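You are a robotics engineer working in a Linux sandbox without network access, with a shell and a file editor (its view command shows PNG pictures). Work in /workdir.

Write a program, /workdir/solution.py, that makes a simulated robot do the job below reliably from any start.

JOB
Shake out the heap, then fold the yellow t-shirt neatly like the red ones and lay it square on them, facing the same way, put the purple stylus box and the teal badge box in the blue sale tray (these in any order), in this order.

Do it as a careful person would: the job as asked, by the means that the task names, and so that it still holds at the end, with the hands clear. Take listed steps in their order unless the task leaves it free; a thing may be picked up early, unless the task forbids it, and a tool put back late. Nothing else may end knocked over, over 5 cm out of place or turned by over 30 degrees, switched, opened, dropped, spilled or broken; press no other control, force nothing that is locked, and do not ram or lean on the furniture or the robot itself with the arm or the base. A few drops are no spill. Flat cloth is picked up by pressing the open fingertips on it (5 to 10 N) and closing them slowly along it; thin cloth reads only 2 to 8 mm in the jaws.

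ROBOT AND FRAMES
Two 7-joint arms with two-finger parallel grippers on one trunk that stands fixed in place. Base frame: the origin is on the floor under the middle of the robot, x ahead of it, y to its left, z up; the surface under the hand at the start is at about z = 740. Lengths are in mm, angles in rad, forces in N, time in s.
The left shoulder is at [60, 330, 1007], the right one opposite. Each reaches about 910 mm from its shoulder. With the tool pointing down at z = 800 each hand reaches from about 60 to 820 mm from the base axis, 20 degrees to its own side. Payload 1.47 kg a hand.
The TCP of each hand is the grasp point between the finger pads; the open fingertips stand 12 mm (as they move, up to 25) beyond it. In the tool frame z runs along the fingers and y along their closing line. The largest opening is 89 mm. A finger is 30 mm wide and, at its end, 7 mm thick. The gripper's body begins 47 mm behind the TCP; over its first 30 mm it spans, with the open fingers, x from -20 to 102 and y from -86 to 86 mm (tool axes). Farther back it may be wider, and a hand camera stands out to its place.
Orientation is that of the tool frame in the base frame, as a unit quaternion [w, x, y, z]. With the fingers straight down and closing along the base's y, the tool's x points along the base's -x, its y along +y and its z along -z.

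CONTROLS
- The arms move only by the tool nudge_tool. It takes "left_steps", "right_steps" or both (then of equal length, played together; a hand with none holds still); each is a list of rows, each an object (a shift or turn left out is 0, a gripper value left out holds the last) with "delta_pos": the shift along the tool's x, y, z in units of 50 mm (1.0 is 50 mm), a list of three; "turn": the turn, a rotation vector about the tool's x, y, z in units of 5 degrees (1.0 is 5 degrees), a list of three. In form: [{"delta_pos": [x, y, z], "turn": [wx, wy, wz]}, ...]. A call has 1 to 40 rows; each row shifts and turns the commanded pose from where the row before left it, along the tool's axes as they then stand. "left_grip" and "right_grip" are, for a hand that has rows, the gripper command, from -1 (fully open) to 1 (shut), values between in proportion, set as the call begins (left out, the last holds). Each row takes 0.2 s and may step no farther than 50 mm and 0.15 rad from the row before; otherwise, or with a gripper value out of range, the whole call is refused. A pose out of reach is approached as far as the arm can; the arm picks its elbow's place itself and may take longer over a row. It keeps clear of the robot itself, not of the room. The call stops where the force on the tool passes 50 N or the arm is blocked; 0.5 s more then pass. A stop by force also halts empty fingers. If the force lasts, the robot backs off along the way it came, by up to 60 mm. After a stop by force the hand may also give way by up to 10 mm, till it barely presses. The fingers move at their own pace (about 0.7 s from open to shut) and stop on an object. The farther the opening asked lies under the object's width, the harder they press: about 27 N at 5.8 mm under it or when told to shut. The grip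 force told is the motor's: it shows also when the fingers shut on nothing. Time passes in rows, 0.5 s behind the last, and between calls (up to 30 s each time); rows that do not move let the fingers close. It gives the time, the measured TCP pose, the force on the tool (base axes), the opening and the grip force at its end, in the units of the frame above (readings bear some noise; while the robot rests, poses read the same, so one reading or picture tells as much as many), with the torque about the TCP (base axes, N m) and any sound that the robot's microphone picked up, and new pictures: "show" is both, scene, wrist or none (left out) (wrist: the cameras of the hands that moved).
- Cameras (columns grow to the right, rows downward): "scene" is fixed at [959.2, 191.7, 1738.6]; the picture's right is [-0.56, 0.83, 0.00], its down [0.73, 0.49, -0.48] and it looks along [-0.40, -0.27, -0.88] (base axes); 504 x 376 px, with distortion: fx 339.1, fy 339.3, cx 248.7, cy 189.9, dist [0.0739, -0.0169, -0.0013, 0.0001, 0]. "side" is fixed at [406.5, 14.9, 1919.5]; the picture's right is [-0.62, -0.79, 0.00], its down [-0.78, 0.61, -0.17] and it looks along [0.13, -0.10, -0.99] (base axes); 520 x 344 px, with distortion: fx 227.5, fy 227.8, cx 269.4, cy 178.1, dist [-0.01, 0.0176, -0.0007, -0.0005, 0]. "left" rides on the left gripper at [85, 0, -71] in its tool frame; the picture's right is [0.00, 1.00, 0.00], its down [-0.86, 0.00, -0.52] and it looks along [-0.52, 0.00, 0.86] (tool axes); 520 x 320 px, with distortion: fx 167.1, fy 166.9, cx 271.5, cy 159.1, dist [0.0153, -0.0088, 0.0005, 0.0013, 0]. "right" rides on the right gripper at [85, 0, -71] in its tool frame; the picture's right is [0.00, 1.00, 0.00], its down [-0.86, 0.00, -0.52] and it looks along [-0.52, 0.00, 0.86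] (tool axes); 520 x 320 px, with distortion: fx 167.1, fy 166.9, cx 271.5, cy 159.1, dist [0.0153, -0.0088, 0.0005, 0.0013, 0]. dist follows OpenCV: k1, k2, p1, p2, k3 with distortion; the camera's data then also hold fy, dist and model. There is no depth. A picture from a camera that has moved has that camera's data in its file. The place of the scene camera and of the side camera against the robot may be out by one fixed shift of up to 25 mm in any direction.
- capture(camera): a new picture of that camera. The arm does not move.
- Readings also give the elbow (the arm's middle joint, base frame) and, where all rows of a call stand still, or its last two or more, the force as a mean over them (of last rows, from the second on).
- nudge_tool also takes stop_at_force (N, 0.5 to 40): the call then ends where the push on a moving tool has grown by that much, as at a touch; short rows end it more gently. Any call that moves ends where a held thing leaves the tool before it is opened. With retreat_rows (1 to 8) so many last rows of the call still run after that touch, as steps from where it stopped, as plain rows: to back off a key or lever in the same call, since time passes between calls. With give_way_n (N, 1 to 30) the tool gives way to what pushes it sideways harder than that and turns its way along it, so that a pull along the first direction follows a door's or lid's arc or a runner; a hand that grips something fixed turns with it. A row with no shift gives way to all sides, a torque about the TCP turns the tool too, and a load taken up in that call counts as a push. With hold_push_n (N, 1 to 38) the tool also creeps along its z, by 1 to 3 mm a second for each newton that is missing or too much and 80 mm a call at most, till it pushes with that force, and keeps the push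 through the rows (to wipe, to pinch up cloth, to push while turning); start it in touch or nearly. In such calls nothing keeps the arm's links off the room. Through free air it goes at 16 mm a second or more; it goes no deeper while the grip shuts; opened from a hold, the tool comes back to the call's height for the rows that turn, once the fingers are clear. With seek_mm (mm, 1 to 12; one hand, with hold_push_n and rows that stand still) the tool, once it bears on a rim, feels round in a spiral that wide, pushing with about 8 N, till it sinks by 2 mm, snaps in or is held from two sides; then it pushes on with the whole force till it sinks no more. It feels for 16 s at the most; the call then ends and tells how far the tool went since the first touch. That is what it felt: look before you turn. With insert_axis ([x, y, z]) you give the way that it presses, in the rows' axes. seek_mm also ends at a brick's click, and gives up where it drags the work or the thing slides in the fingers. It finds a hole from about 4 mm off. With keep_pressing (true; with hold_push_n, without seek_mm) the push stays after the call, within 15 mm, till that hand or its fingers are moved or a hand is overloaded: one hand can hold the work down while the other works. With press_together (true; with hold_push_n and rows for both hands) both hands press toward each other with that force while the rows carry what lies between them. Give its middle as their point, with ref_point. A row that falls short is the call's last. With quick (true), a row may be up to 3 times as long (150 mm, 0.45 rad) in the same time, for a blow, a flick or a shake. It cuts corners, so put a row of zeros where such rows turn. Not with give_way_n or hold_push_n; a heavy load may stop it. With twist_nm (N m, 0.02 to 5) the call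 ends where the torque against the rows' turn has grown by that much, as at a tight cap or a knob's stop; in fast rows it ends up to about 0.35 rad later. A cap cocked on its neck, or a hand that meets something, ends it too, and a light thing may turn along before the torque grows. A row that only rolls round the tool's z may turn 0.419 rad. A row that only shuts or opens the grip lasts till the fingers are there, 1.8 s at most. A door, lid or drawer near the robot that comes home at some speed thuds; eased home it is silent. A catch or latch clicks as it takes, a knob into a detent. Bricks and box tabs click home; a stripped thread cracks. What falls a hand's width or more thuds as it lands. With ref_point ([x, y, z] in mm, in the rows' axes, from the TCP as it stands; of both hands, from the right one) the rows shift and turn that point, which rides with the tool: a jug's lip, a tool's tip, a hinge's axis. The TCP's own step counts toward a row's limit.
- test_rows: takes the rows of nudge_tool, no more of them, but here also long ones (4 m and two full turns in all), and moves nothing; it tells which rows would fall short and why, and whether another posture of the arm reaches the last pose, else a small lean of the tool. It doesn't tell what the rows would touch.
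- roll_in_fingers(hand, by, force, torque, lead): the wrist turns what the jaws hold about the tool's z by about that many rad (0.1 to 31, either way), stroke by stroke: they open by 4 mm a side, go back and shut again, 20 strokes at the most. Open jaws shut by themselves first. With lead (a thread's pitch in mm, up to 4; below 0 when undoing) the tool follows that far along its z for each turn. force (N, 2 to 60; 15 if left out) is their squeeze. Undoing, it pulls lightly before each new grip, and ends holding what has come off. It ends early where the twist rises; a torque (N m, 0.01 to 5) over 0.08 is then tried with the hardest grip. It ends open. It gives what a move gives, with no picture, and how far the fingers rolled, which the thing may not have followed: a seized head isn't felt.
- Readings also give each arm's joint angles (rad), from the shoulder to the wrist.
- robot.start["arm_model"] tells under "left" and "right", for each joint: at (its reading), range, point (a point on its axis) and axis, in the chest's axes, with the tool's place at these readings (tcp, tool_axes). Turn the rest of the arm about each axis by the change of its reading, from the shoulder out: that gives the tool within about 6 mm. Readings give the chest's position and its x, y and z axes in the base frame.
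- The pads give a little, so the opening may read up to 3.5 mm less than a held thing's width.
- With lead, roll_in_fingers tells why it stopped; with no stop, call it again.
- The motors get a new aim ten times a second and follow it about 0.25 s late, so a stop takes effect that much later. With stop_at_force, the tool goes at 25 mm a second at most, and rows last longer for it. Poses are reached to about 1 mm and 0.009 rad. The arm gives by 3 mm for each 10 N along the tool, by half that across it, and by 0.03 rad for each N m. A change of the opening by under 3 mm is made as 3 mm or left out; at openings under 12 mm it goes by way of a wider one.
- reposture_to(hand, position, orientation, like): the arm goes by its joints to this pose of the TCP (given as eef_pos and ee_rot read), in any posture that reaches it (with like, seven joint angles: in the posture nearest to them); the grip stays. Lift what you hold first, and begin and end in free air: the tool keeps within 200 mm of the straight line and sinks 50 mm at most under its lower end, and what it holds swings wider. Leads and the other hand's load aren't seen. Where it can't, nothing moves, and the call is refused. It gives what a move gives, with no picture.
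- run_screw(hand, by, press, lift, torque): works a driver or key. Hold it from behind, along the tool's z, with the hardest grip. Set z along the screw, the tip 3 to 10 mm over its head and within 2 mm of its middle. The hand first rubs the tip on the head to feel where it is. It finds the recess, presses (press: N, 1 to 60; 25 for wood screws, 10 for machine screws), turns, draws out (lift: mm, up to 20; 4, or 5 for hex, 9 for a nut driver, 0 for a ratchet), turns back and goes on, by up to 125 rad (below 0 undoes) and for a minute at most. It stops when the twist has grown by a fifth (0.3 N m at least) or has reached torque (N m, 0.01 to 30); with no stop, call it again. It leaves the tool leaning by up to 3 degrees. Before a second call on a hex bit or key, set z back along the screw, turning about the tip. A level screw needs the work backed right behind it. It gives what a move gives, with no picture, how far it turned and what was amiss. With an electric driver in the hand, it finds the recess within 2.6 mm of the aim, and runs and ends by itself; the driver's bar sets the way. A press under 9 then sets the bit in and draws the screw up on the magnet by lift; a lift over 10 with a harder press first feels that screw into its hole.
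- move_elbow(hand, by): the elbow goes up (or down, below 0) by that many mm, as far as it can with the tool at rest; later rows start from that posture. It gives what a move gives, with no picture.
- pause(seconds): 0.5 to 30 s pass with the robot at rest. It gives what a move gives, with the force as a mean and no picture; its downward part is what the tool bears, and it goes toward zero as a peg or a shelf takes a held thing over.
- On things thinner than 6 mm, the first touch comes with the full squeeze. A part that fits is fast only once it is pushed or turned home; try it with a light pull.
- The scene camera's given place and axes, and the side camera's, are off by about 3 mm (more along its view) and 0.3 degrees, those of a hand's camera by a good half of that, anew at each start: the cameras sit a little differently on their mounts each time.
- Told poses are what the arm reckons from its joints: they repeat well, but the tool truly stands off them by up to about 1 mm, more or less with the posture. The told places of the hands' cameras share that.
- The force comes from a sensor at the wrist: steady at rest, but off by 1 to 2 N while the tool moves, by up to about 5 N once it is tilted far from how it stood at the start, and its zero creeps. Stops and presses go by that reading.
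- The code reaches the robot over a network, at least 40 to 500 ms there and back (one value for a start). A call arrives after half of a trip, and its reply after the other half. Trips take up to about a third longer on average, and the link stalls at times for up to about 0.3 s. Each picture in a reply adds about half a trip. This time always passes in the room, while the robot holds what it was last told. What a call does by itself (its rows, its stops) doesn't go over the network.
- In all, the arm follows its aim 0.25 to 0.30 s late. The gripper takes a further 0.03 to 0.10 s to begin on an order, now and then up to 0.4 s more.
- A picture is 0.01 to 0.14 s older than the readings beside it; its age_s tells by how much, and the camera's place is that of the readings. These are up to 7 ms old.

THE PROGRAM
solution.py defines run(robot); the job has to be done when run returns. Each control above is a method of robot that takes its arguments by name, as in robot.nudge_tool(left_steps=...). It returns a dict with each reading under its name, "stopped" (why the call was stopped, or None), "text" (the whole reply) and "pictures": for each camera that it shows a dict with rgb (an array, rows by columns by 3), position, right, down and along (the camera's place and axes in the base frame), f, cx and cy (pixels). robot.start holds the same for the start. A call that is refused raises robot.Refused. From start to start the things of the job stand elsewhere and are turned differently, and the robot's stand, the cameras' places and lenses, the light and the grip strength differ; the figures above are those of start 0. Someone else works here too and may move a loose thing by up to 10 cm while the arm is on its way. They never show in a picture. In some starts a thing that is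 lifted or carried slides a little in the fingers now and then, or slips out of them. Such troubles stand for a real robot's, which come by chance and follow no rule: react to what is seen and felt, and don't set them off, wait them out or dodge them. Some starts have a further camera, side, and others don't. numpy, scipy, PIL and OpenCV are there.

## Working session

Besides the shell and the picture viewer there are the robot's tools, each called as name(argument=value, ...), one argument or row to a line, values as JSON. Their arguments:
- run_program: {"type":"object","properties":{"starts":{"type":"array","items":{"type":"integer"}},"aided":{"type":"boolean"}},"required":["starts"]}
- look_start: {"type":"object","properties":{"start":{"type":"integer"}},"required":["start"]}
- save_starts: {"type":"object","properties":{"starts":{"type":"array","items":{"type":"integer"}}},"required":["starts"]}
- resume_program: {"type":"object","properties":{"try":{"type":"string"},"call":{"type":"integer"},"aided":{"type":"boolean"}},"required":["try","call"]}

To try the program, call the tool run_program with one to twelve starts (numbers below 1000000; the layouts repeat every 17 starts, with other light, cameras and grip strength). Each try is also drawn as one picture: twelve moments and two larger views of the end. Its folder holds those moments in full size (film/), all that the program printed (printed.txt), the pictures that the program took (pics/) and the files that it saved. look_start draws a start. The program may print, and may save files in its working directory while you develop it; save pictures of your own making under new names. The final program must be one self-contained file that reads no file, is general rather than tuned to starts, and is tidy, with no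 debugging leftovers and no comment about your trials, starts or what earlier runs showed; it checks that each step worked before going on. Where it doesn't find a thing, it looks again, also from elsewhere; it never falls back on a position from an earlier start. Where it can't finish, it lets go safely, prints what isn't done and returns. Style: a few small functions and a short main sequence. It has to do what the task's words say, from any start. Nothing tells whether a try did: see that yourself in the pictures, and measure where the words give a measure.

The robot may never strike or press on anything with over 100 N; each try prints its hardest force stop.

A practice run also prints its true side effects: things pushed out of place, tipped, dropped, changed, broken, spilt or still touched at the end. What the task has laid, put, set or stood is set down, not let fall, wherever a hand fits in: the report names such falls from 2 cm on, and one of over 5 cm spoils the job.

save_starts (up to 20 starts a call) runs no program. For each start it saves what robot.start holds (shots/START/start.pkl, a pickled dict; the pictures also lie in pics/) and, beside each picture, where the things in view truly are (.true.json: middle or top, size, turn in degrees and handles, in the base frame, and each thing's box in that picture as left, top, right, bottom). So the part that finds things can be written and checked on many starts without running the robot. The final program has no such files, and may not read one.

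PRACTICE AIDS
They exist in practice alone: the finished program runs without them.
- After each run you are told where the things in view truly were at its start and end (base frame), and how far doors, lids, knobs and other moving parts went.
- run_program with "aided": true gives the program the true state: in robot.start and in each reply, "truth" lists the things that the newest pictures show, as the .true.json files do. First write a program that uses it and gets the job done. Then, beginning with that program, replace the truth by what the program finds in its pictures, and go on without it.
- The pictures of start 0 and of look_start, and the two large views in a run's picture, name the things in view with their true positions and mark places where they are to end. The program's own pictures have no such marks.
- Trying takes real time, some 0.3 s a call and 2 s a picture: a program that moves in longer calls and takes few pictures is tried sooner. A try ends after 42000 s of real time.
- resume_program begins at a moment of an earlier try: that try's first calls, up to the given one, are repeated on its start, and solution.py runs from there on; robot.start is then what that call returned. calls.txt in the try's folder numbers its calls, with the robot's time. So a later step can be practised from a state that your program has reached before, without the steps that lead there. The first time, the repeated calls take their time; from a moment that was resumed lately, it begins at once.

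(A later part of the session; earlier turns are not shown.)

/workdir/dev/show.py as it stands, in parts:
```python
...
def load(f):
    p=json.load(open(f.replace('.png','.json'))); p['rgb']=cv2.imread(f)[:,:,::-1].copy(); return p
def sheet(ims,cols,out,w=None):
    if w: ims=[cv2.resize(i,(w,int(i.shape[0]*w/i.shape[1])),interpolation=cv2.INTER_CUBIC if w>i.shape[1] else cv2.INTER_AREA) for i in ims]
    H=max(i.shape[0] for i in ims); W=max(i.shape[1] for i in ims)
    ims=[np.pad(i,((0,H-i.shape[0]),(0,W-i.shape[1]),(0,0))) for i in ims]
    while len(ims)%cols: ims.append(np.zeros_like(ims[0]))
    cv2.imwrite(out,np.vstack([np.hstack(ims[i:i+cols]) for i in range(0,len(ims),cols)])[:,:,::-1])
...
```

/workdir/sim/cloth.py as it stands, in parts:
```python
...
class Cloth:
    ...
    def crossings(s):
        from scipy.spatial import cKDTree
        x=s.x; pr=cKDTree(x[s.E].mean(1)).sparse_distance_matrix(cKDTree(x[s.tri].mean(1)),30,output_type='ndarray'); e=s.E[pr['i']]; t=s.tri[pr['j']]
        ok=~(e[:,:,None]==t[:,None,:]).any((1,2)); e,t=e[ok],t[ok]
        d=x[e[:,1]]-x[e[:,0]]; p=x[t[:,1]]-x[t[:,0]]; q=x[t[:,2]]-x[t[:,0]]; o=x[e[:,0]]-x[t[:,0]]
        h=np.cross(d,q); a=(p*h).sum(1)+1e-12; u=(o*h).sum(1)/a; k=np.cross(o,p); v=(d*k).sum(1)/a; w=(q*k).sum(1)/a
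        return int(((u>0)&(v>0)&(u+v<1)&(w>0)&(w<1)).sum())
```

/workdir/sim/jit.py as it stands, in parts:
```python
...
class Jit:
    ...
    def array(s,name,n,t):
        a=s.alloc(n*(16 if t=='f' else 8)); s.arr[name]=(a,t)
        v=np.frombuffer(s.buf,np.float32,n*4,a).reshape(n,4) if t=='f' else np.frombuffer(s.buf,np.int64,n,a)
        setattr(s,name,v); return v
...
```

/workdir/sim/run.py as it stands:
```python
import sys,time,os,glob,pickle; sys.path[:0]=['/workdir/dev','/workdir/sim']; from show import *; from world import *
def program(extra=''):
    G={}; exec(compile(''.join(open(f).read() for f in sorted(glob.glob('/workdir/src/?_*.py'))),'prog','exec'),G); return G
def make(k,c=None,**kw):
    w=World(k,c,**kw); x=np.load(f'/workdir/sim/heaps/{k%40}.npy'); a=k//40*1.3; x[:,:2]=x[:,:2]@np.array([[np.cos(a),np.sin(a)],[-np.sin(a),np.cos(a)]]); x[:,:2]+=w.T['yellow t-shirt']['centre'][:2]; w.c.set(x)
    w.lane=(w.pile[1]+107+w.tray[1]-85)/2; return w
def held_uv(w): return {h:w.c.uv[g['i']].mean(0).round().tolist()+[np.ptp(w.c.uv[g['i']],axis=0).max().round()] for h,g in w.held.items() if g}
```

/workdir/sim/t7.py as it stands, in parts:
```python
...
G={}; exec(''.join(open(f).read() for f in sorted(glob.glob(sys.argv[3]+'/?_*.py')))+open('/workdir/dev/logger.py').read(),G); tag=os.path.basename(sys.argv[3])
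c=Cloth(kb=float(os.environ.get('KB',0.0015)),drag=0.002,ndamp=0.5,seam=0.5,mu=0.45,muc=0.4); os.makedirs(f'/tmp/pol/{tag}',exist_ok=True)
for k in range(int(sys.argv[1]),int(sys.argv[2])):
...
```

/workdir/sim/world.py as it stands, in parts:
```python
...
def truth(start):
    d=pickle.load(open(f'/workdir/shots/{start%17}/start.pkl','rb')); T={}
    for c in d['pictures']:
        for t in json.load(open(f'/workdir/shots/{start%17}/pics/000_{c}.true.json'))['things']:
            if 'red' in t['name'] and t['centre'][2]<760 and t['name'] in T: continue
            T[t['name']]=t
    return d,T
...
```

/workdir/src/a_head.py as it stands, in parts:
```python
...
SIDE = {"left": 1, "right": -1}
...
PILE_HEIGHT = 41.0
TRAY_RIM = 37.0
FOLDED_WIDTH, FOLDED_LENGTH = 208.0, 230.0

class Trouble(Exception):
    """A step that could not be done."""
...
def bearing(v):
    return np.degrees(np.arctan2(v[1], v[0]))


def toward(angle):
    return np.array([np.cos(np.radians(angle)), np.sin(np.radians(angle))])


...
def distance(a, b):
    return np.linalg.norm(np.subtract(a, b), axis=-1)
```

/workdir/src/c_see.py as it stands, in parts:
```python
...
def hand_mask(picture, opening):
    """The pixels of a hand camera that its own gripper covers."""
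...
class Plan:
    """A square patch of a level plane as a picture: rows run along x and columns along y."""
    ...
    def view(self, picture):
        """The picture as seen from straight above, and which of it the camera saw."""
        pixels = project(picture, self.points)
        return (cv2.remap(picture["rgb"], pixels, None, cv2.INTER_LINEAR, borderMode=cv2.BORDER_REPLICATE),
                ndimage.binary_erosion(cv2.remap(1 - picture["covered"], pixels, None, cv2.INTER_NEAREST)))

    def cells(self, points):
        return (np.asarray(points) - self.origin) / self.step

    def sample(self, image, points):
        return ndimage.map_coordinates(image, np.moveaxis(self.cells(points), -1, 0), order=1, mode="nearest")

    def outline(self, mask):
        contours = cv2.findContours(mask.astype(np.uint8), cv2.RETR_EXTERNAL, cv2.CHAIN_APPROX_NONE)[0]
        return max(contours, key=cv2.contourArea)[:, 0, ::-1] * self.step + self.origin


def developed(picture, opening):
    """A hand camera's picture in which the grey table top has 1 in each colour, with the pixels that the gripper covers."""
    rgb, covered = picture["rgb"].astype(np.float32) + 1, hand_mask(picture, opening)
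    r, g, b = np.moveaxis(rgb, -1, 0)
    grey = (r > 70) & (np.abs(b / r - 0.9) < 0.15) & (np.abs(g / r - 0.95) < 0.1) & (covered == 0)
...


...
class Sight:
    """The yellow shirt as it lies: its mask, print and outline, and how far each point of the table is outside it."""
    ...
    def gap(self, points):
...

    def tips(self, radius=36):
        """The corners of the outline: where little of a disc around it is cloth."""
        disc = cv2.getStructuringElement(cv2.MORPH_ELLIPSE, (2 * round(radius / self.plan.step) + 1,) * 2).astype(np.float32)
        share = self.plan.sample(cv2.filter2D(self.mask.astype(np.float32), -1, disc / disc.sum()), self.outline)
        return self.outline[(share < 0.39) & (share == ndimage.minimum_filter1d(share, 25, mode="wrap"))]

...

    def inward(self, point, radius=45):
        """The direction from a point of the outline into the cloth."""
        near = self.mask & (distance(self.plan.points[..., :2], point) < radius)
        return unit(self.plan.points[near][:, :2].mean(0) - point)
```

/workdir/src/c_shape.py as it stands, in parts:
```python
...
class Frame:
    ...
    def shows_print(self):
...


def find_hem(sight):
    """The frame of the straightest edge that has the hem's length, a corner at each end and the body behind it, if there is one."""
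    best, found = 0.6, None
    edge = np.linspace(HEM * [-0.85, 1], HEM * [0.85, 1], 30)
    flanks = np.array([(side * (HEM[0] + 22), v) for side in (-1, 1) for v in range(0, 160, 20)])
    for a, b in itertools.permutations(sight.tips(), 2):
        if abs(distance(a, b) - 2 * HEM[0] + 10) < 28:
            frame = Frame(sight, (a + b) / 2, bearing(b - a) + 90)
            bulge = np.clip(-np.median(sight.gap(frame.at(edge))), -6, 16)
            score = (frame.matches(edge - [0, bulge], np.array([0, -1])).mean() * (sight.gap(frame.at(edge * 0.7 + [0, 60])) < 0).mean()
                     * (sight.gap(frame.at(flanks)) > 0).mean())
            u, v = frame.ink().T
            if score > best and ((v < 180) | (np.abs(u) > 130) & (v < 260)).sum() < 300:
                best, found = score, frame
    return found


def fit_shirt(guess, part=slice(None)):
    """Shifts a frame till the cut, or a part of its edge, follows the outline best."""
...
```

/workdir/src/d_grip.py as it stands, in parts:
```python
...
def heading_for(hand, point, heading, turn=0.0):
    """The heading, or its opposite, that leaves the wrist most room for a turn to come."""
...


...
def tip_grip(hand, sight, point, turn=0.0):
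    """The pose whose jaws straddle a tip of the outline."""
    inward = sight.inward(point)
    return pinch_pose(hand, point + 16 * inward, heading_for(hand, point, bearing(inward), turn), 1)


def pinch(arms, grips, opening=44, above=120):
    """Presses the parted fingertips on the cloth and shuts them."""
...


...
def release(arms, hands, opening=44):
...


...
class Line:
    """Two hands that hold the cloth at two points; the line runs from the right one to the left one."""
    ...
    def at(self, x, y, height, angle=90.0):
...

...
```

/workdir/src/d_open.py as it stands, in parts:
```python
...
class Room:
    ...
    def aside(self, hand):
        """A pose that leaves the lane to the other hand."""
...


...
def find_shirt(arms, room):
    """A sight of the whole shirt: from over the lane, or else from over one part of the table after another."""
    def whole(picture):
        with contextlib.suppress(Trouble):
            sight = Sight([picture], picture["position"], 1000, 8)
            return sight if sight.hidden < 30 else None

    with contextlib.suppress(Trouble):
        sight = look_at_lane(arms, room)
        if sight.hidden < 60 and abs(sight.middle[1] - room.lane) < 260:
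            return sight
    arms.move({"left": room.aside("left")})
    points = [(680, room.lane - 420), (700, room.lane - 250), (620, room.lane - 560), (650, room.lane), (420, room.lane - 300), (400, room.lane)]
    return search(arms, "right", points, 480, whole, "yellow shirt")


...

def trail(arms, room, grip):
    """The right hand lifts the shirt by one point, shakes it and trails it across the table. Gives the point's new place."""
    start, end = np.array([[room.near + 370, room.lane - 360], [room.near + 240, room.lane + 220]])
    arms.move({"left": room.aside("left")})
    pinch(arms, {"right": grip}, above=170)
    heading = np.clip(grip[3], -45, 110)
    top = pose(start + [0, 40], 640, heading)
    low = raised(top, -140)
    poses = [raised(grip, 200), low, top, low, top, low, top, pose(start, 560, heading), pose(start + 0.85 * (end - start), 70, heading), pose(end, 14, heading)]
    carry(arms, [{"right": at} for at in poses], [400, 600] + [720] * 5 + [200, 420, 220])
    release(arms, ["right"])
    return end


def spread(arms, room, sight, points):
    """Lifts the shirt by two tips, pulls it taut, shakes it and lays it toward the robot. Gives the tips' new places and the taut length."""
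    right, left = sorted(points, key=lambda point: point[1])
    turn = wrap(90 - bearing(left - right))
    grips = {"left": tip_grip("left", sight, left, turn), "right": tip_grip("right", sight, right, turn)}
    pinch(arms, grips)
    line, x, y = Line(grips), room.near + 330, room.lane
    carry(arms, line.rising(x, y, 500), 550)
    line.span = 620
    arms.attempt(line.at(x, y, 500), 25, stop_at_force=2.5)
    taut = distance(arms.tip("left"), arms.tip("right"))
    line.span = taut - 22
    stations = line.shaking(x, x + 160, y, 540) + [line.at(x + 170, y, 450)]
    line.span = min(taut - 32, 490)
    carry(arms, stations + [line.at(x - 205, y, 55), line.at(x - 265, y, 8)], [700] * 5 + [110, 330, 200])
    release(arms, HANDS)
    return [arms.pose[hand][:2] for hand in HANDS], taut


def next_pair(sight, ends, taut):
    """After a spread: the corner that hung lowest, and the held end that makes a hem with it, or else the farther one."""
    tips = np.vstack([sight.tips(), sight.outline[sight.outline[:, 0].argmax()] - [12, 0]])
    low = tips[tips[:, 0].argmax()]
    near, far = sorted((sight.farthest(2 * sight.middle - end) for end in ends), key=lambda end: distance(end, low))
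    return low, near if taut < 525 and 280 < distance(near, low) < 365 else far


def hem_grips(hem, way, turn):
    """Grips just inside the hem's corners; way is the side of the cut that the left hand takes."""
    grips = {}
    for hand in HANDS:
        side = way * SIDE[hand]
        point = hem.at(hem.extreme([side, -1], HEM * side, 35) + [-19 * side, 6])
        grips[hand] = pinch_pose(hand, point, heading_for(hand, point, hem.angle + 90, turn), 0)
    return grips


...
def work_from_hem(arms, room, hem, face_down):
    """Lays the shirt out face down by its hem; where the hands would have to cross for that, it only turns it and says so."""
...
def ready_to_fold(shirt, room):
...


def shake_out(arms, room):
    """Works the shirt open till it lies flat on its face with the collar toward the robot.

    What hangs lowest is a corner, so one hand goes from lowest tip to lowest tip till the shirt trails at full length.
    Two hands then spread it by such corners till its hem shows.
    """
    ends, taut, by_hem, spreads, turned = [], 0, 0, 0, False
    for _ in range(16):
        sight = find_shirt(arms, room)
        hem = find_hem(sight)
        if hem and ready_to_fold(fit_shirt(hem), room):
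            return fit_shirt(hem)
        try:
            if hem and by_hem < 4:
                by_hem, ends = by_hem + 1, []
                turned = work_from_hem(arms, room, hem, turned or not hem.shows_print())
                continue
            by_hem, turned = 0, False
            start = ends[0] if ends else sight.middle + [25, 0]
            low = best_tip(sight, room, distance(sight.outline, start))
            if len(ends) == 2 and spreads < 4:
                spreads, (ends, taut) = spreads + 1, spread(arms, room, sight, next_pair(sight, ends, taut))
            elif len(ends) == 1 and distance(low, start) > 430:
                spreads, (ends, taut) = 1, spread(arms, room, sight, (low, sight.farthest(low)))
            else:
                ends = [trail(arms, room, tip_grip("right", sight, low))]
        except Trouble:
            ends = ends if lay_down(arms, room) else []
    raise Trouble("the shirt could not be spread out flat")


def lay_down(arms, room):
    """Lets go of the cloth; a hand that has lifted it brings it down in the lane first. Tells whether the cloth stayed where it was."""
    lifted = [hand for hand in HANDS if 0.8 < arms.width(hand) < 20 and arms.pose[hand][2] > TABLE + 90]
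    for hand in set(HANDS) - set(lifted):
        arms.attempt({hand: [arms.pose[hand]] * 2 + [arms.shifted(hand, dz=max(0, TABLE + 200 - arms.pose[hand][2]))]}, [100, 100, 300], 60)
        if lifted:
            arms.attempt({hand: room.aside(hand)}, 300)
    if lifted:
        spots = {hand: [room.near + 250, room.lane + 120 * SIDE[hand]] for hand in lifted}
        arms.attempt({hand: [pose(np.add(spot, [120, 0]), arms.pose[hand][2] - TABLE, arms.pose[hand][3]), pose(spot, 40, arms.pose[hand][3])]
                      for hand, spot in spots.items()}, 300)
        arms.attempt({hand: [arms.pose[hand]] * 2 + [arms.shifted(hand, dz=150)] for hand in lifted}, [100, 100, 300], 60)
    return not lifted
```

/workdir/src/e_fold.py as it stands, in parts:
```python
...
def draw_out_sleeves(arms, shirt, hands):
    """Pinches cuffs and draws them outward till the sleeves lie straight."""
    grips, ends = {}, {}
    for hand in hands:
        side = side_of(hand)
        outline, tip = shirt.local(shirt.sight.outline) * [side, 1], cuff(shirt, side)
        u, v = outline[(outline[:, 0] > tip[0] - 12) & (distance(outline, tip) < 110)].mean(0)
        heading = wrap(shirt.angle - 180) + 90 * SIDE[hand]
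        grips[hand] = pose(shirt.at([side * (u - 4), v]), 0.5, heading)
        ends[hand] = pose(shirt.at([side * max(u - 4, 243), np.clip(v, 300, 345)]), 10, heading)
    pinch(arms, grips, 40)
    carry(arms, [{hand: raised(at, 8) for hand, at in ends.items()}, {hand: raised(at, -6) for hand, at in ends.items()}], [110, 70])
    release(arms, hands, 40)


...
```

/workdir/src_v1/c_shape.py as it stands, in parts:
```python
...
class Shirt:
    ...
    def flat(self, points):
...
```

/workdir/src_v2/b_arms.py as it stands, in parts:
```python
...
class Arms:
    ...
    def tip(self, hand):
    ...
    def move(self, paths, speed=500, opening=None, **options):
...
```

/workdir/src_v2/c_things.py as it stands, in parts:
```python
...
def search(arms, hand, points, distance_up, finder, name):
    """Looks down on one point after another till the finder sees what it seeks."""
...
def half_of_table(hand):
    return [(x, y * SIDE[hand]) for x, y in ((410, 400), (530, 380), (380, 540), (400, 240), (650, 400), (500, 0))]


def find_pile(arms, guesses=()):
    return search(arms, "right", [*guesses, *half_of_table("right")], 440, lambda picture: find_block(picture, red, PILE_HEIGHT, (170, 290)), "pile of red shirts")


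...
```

View /workdir/view/a.png

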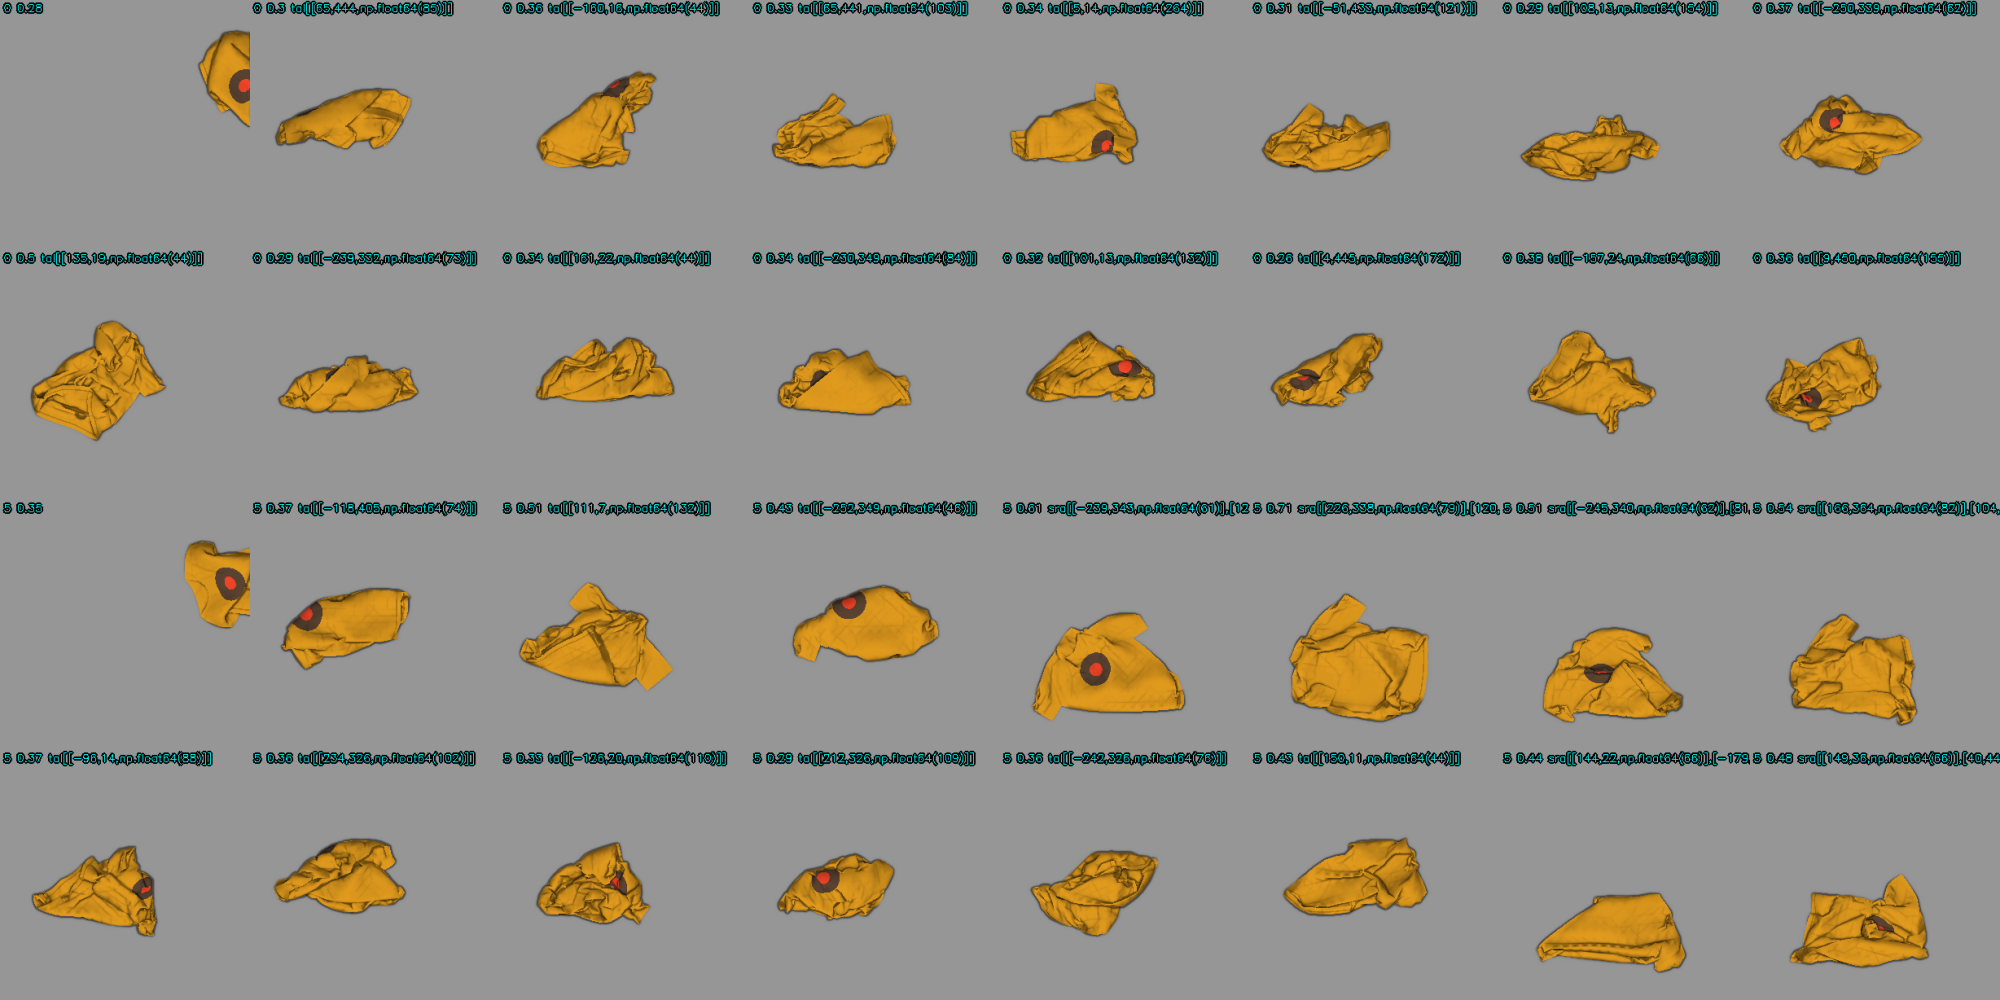

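View /workdir/view/b.png

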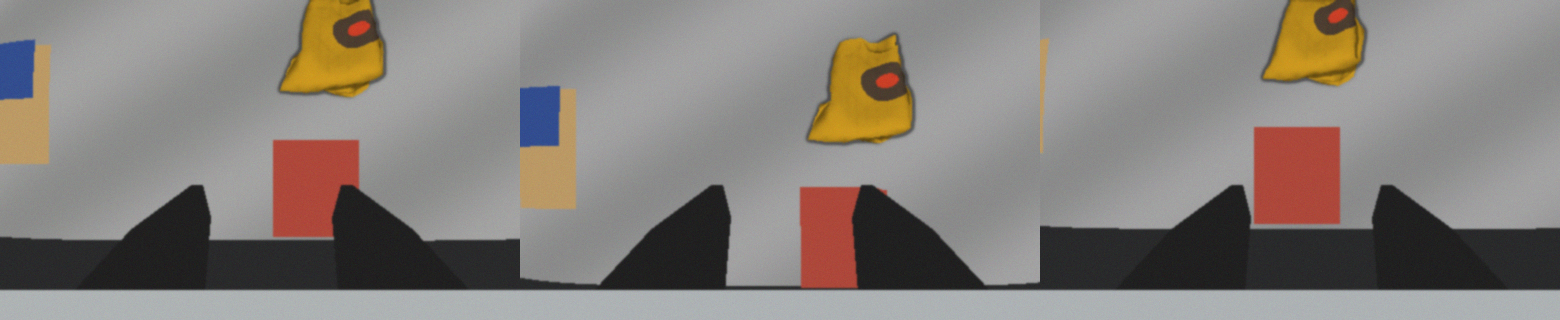

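```bash
cd /workdir; python3 - <<'E'
def sub(f,a,b):
    s=open(f).read(); assert a in s,(f,a); open(f,'w').write(s.replace(a,b))
sub('src/c_things.py','''    return [(x, y * SIDE[hand]) for x, y in ((410, 400), (530, 380), (380, 540), (400, 240), (650, 400), (500, 0))]''','''    return [(x, y * SIDE[hand]) for x, y in ((410, 400), (290, 430), (550, 380), (300, 560), (340, 260), (650, 450), (500, 0))]''')
sub('src/c_things.py','''    return search(arms, "right", [*guesses, *half_of_table("right")], 440,''','''    return search(arms, "right", [*guesses, (290, -430), *half_of_table("right")], 440,''')
E
sed -i 's/np.ptp(w.c.uv\[g\[.i.\]\],axis=0).max().round()/int(np.ptp(w.c.uv[g["i"]],axis=0).max())/' sim/run.py
cat > sim/t8.py <<'E'
from run import *
G=program(); ims=[]
for kb in (0.004,0.0015):
    c=Cloth(kb=kb,drag=0.002,ndamp=0.5,seam=0.5,mu=0.45,muc=0.4); w=make(1,c,verbose=True); arms=G['Arms'](w); room=G['Room'](G['find_pile'](arms),G['find_tray'](arms))
    c.flat((560,w.lane),0); s=G['find_shirt'](arms,room); p=c.x[c.key['H1'],:2]; p=s.outline[np.linalg.norm(s.outline-p,axis=1).argmin()]; t=[None]
    def on(w):
        if not w.held['right']: return
        if t[0] is None: t[0]=w.t
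        k=round((w.t-t[0])/0.02)
        if k%40==0 and 100<k<=420: ims.append(lab(c.view('front',c=(560,w.lane-50),res=3.4,half=420),f'{k*0.02:.1f} L{np.linalg.norm(c.x-arms.tip("right") *0-w.p["right"],axis=1).max()-25:.0f} X{c.crossings()}'))
    w.onstep=on; G['trail'](arms,room,G['tip_grip']('right',s,p)); w.onstep=None; ims.append(c.view(c=(560,w.lane-50),res=3.4,half=420))
    while len(ims)%9: ims.append(ims[-1]*0)
sheet(ims,9,'/workdir/view/a.png')
E
export OMP_NUM_THREADS=1 OPENBLAS_NUM_THREADS=1; python3 sim/t8.py
```

```text
(no output)
```

View /workdir/view/a.png

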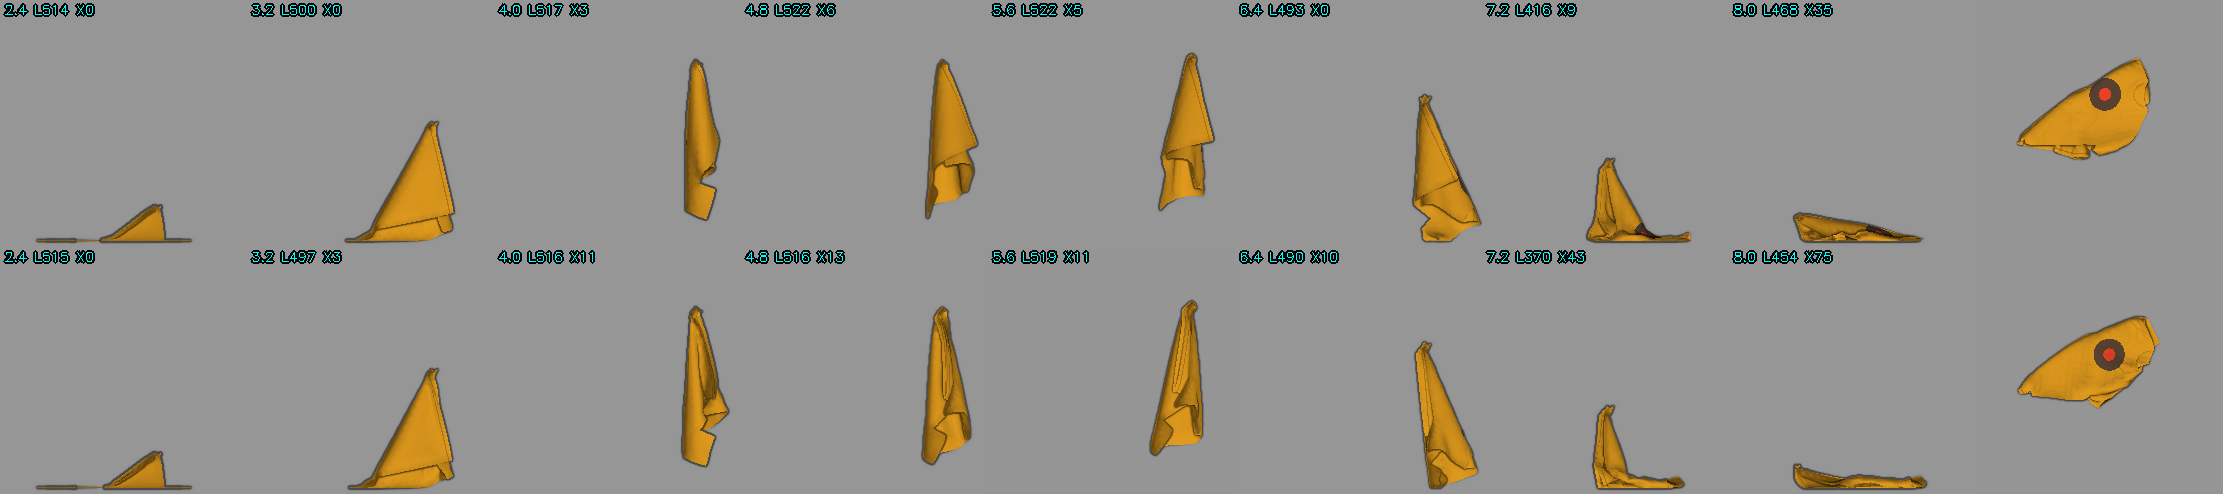

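```bash
cd /workdir; python3 - <<'E'
import sys; sys.path[:0]=['/workdir/dev','/workdir/sim']; from run import *
G=program(); globals().update({k:v for k,v in G.items() if k[0]!='_'})
ims=[]
for f,k in [('004_start1/pics/004_right',1),('004_start3/pics/004_right',3),('003_start2/pics/004_right',2),('003_start5/pics/003_right',5),('003_start7/pics/004_right',7),('003_start5/pics/002_right',5),('003_start2/pics/002_right',2),('002_start1/pics/002_right',1)]:
    p=load('runs/'+f+'.png'); y=truth(k)[1]['yellow t-shirt']; p['covered']=hand_mask(p,89); pl=Plan(y['centre'],340,4,0.7); im=np.ascontiguousarray(pl.view(p)[0])
    for n,q in zip(['h0','h1','c0','c1','n'],y['own_corners']+[y['neck']]): cv2.circle(im,tuple(int(v) for v in pl.cells(q[:2])[::-1]),4,(0,0,255),1)
    ims.append(lab(im[::-1,::-1],f+str(np.round(p['position']))))
sheet(ims,4,'view/a.png')
E
```

```text
(no output)
```

View /workdir/view/a.png

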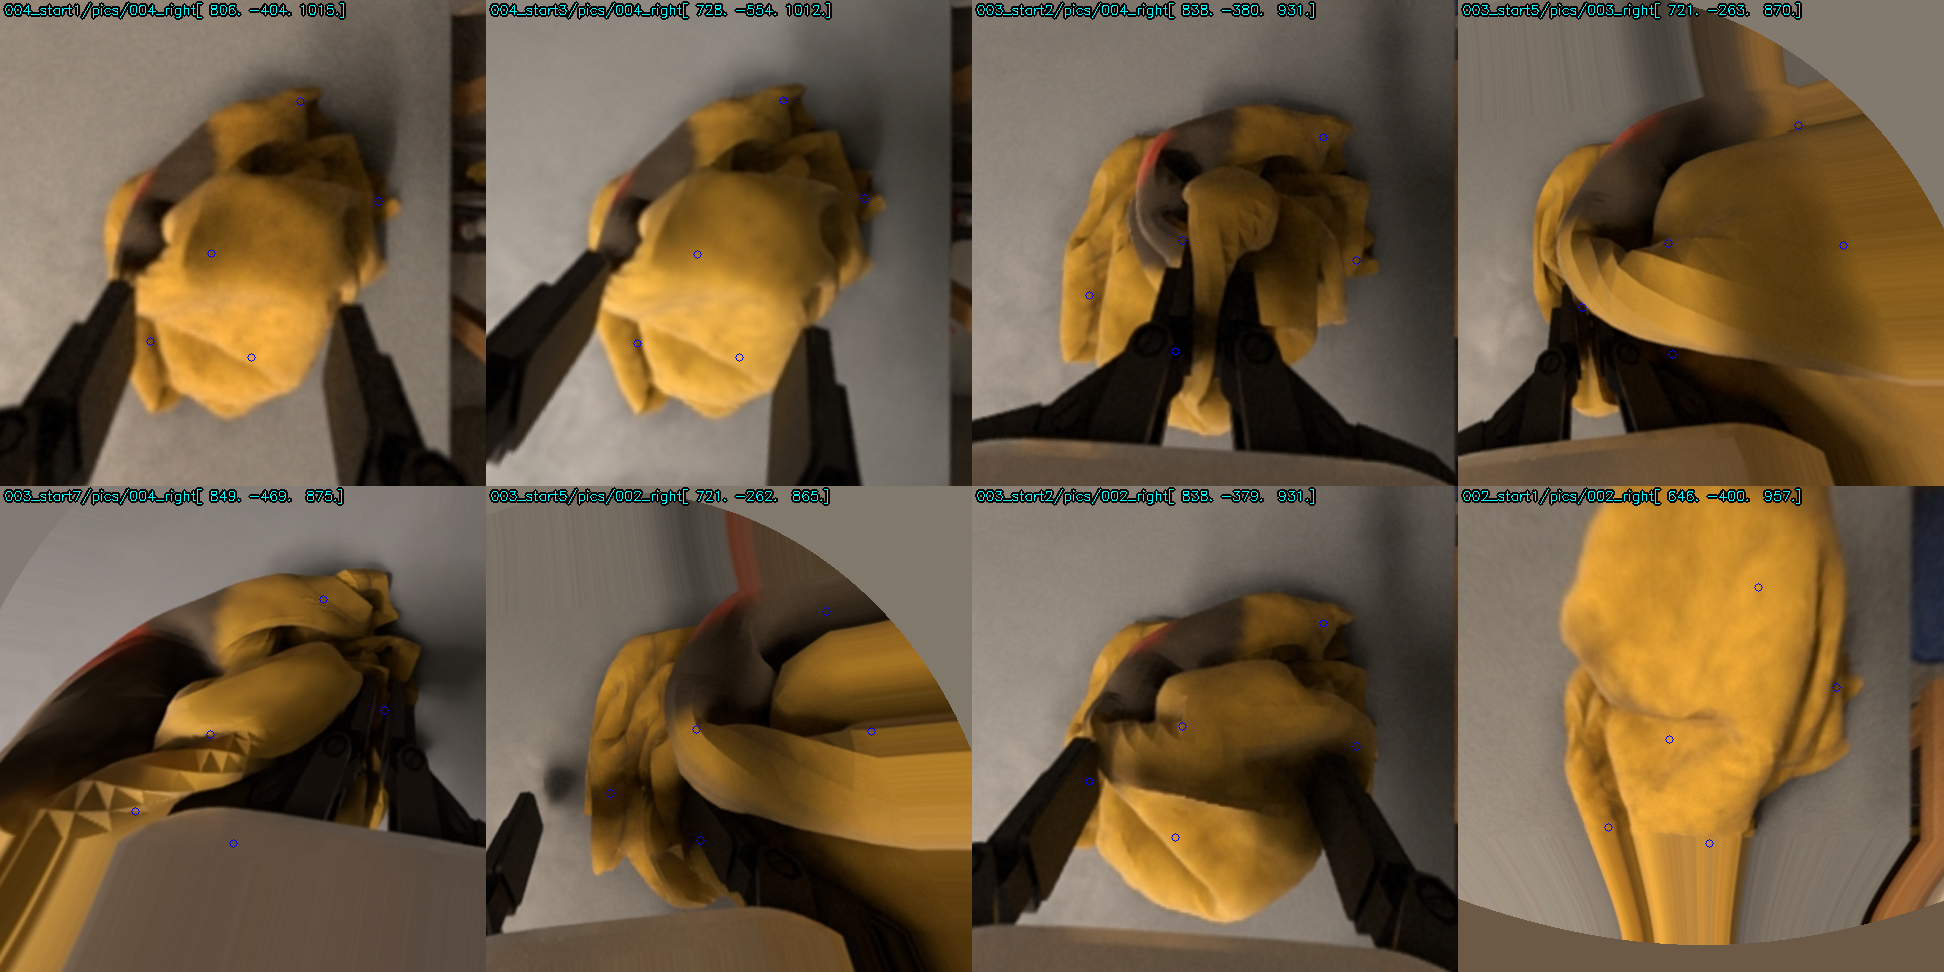

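```bash
cd /workdir; ls runs/008_start*/pics | grep right.png | tr '\n' ' '; python3 - <<'E'
import sys; sys.path[:0]=['/workdir/dev','/workdir/sim']; from run import *
G=program(); globals().update({k:v for k,v in G.items() if k[0]!='_'})
ims=[]
for k in range(17):
  fs=[f'shots/{k}/pics/000_right.png']+(sorted(glob.glob(f'runs/008_start{k}/pics/*_right.png'))[1:3])
  for f in fs:
    p=load(f); y=truth(k)[1]['yellow t-shirt']; pl=Plan(y['centre'],340,4,1.0); P=developed(p,89); im,seen=pl.view(P); im=np.clip(im*150,0,255).astype(np.uint8)
    if not seen[170,170] or seen.mean()<0.6: continue
    for n,q in zip(['h0','h1','c0','c1','n'],y['own_corners']+[y['neck']]): cv2.circle(im,tuple(int(v) for v in pl.cells(q[:2])[::-1]),4,(0,0,255),1)
    ims.append(lab(im[::-1,::-1],f'{k} '+str(np.round(p['position']-np.array(y['centre'])))))
sheet(ims[:18],6,'view/a.png')
E
```

```text
000_right.png 061_right.png 063_right.png 064_right.png 065_right.png 067_right.png 000_right.png 004_right.png 005_right.png 006_right.png 008_right.png 009_right.png 000_right.png 004_right.png 005_right.png 006_right.png 000_right.png 004_right.png 005_right.png 
```

View /workdir/view/a.png

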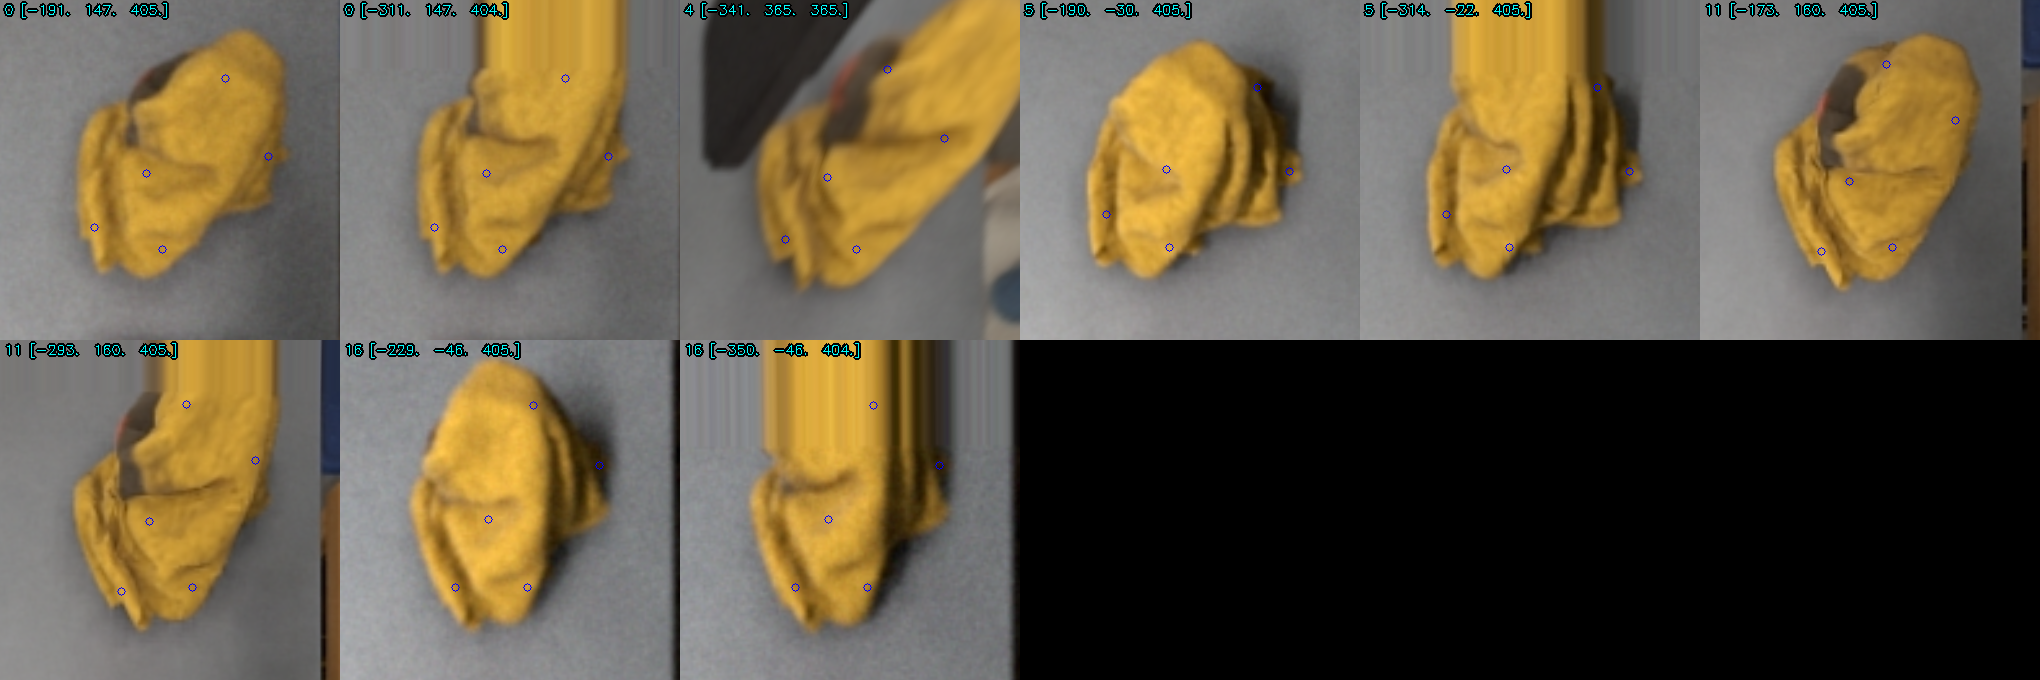

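```bash
cd /workdir; python3 - <<'E'
def sub(f,a,b):
    s=open(f).read(); assert a in s,(f,a); open(f,'w').write(s.replace(a,b))
def between(f,a,b,new):
    s=open(f).read(); i=s.index(a); j=s.index(b,i) if b else len(s); open(f,'w').write(s[:i]+new+s[j:])
between('src/c_see.py','    def tips(','    def inward','''    def bluntness(self, radius):
        """For each point of the outline, how much of a disc around it is cloth."""
        disc = cv2.getStructuringElement(cv2.MORPH_ELLIPSE, (2 * round(radius / self.plan.step) + 1,) * 2).astype(np.float32)
        return self.plan.sample(cv2.filter2D(self.mask.astype(np.float32), -1, disc / disc.sum()), self.outline)

    def corners(self):
        share = self.bluntness(36)
        return self.outline[(share < 0.39) & (share == ndimage.minimum_filter1d(share, 25, mode="wrap"))]

    def tip(self, scores):
        """The point of the outline with the best score in mm; a sharp one has the advantage, as it is likelier a true corner."""
        return self.outline[(scores - 130 * self.bluntness(22)).argmax()]

    def nearest(self, point):
        return self.tip(-distance(self.outline, point))

    def farthest(self, point):
        return self.tip(distance(self.outline, point))

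''')
sub('src/c_see.py','def inward(self, point, radius=45)','def inward(self, point, radius=34)')
sub('src/c_shape.py','sight.tips()','sight.corners()')
sub('src/d_grip.py','point + 16 * inward, heading_for(hand, point, bearing(inward), turn), 1)','point + 14 * inward, heading_for(hand, point, bearing(inward), turn), 0.5)')
f='src/d_open.py'
between(f,'    points = [(680','def trail','''    points = [(room.near + x, room.lane + y) for x, y in ((330, -380), (420, -380), (420, -560), (440, -150), (440, 100), (150, -300), (150, 0))]
    return search(arms, "right", points, 480, whole, "yellow shirt")


''')
sub(f,'def trail(arms, room, grip):','def trail(arms, room, sight):')
sub(f,'''    arms.move({"left": room.aside("left")})
    pinch(arms, {"right": grip}, above=170)''','''    grip = tip_grip("right", sight, sight.nearest([room.near, room.lane]))
    arms.move({"left": room.aside("left")})
    pinch(arms, {"right": grip}, 34, 170)''')
sub(f,'''    release(arms, ["right"])
    return end''','''    release(arms, ["right"])
    return [end]''')
sub(f,'''    pinch(arms, grips)
    line, x, y = Line(grips), room.near + 330, room.lane''','''    pinch(arms, grips, 40)
    line, x, y = Line(grips), room.near + 330, room.lane''')
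sub(f,'''[line.at(x - 205, y, 55), line.at(x - 265, y, 8)], [700] * 5 + [110, 330, 200])''','''[line.at(x + 90, y, 310), line.at(x - 190, y, 50), line.at(x - 265, y, 8)], [700] * 5 + [110, 300, 330, 220])''')
between(f,'def next_pair','def hem_grips','''def next_pair(sight, ends, taut):
    """The tip that hung lowest, and the one farthest from it or else a held end that a hem's edge joins to it."""
    if len(ends) < 2:
        low = sight.farthest(ends[0] if ends else sight.middle)
        return low, sight.farthest(low)
    low = sight.tip(sight.outline[:, 0])
    near, far = sorted((sight.nearest(1.5 * end - 0.5 * sight.middle) for end in ends), key=lambda end: distance(end, low))
    straight = np.abs(sight.gap(np.linspace(low, near, 20)[2:-2])).max() < 24
    return low, near if taut < 525 and 275 < distance(near, low) < 365 and straight else far


''')
between(f,'def shake_out','def lay_down','''def shake_out(arms, room):
    """Works the shirt open till it lies flat on its face with the collar toward the robot.

    What hangs lowest is a corner, so each spread gives a better pair of points for the next, till the hem shows.
    """
    ends, taut, by_hem, spreads, turned = [], 0, 0, 0, False
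    for _ in range(MOST_MOVES):
        sight = find_shirt(arms, room)
        hem = find_hem(sight)
        if hem and ready_to_fold(fit_shirt(hem), room):
            return fit_shirt(hem)
        pair = next_pair(sight, ends, taut)
        by_hem = by_hem + 1 if hem else 0
        try:
            if by_hem % 5:
                turned, ends, spreads = work_from_hem(arms, room, hem, turned or not hem.shows_print()), [], 0
            elif abs(sight.middle[1] - room.lane) > 260 or distance(*pair) < 220 or spreads > 5:
                turned, spreads = False, 0
                ends = trail(arms, room, sight)
            else:
                turned, spreads = False, spreads + 1
                ends, taut = spread(arms, room, sight, pair)
        except Trouble:
            ends = ends if lay_down(arms, room) else []
    raise Trouble("the shirt could not be spread out flat")


''')
sub('src/a_head.py','TRAY_RIM = 37.0','TRAY_RIM = 37.0\nMOST_MOVES = 16')
sub('sim/t7.py',"Cloth(kb=float(os.environ.get('KB',0.0015)),drag=0.002,ndamp=0.5,seam=0.5,mu=0.45,muc=0.4)","Cloth(kb=float(os.environ.get('KB',0.004)),drag=0.003,damp=1.0,ndamp=0.8,seam=0.0,mu=0.4,muc=0.3); G['MOST_MOVES']=9")
E
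python3 - <<'E'
import sys; sys.path[:0]=['/workdir/dev','/workdir/sim']; from run import *
G=program(); globals().update({k:v for k,v in G.items() if k[0]!='_'})
ims=[]
for k in (0,5,11,16):
  for f in sorted(glob.glob(f'runs/008_start{k}/pics/*_right.png'))[1:3]:
    p=load(f); T=truth(k)[1]; y=T['yellow t-shirt']; P=developed(p,89); s=Sight([P],p['position'],1000,8); r=T['folded red t-shirt']['centre']; near=r[0]-140; lane=(r[1]+T['sale tray']['top'][1])/2+10
    t=s.nearest([near,lane]); g=tip_grip('right',s,t); pl=Plan(y['centre'],340,4,1.0); im=np.clip(pl.view(P)[0]*150,0,255).astype(np.uint8); px=lambda q:tuple(int(v) for v in pl.cells(q[:2])[::-1])
    for q in s.outline: cv2.circle(im,px(q),0,(0,0,0))
    for a in(-1,1): cv2.line(im,px(g[:2]+a*19*toward(g[3]+90)+15*toward(g[3])),px(g[:2]+a*19*toward(g[3]+90)-15*toward(g[3])),(0,0,255),3)
    ims.append(lab(im[::-1,::-1],f'{k} {s.hidden:.0f} {np.round(g)}')); print(k,near,lane,np.array(y['centre'][:2])-[near,lane])
sheet(ims,4,'view/a.png')
E
export OMP_NUM_THREADS=1 OPENBLAS_NUM_THREADS=1; rm -rf /tmp/p3; cp -r src /tmp/p3; (timeout 500 python3 sim/t7.py 0 4 /tmp/p3 > /tmp/o1.txt 2>&1 &  timeout 500 python3 sim/t7.py 4 9 /tmp/p3 > /tmp/o2.txt 2>&1; wait); cat /tmp/o1.txt /tmp/o2.txt
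```

```text
0 266.0 -125.0 [ 445. -403.]
0 266.0 -125.0 [ 445. -403.]
5 253.0 42.0 [ 457. -393.]
5 253.0 42.0 [ 457. -393.]
11 204.0 -129.5 [ 491.  -411.5]
11 204.0 -129.5 [ 491.  -411.5]
16 262.0 68.5 [ 488.  -400.5]
16 262.0 68.5 [ 488.  -400.5]
0 the shirt could not be spread out flat 9 146 344 tal sra sra sra sra sra sra tal sra
4 the pile of red shirts is not in sight 0 0 1 
5 the shirt could not be spread out flat 9 102 173 tal sra lyf lyf lyf lyf sra sra lyf
6 the shirt could not be spread out flat 9 130 251 tal sra sra sra sra sra sra tal sra
```

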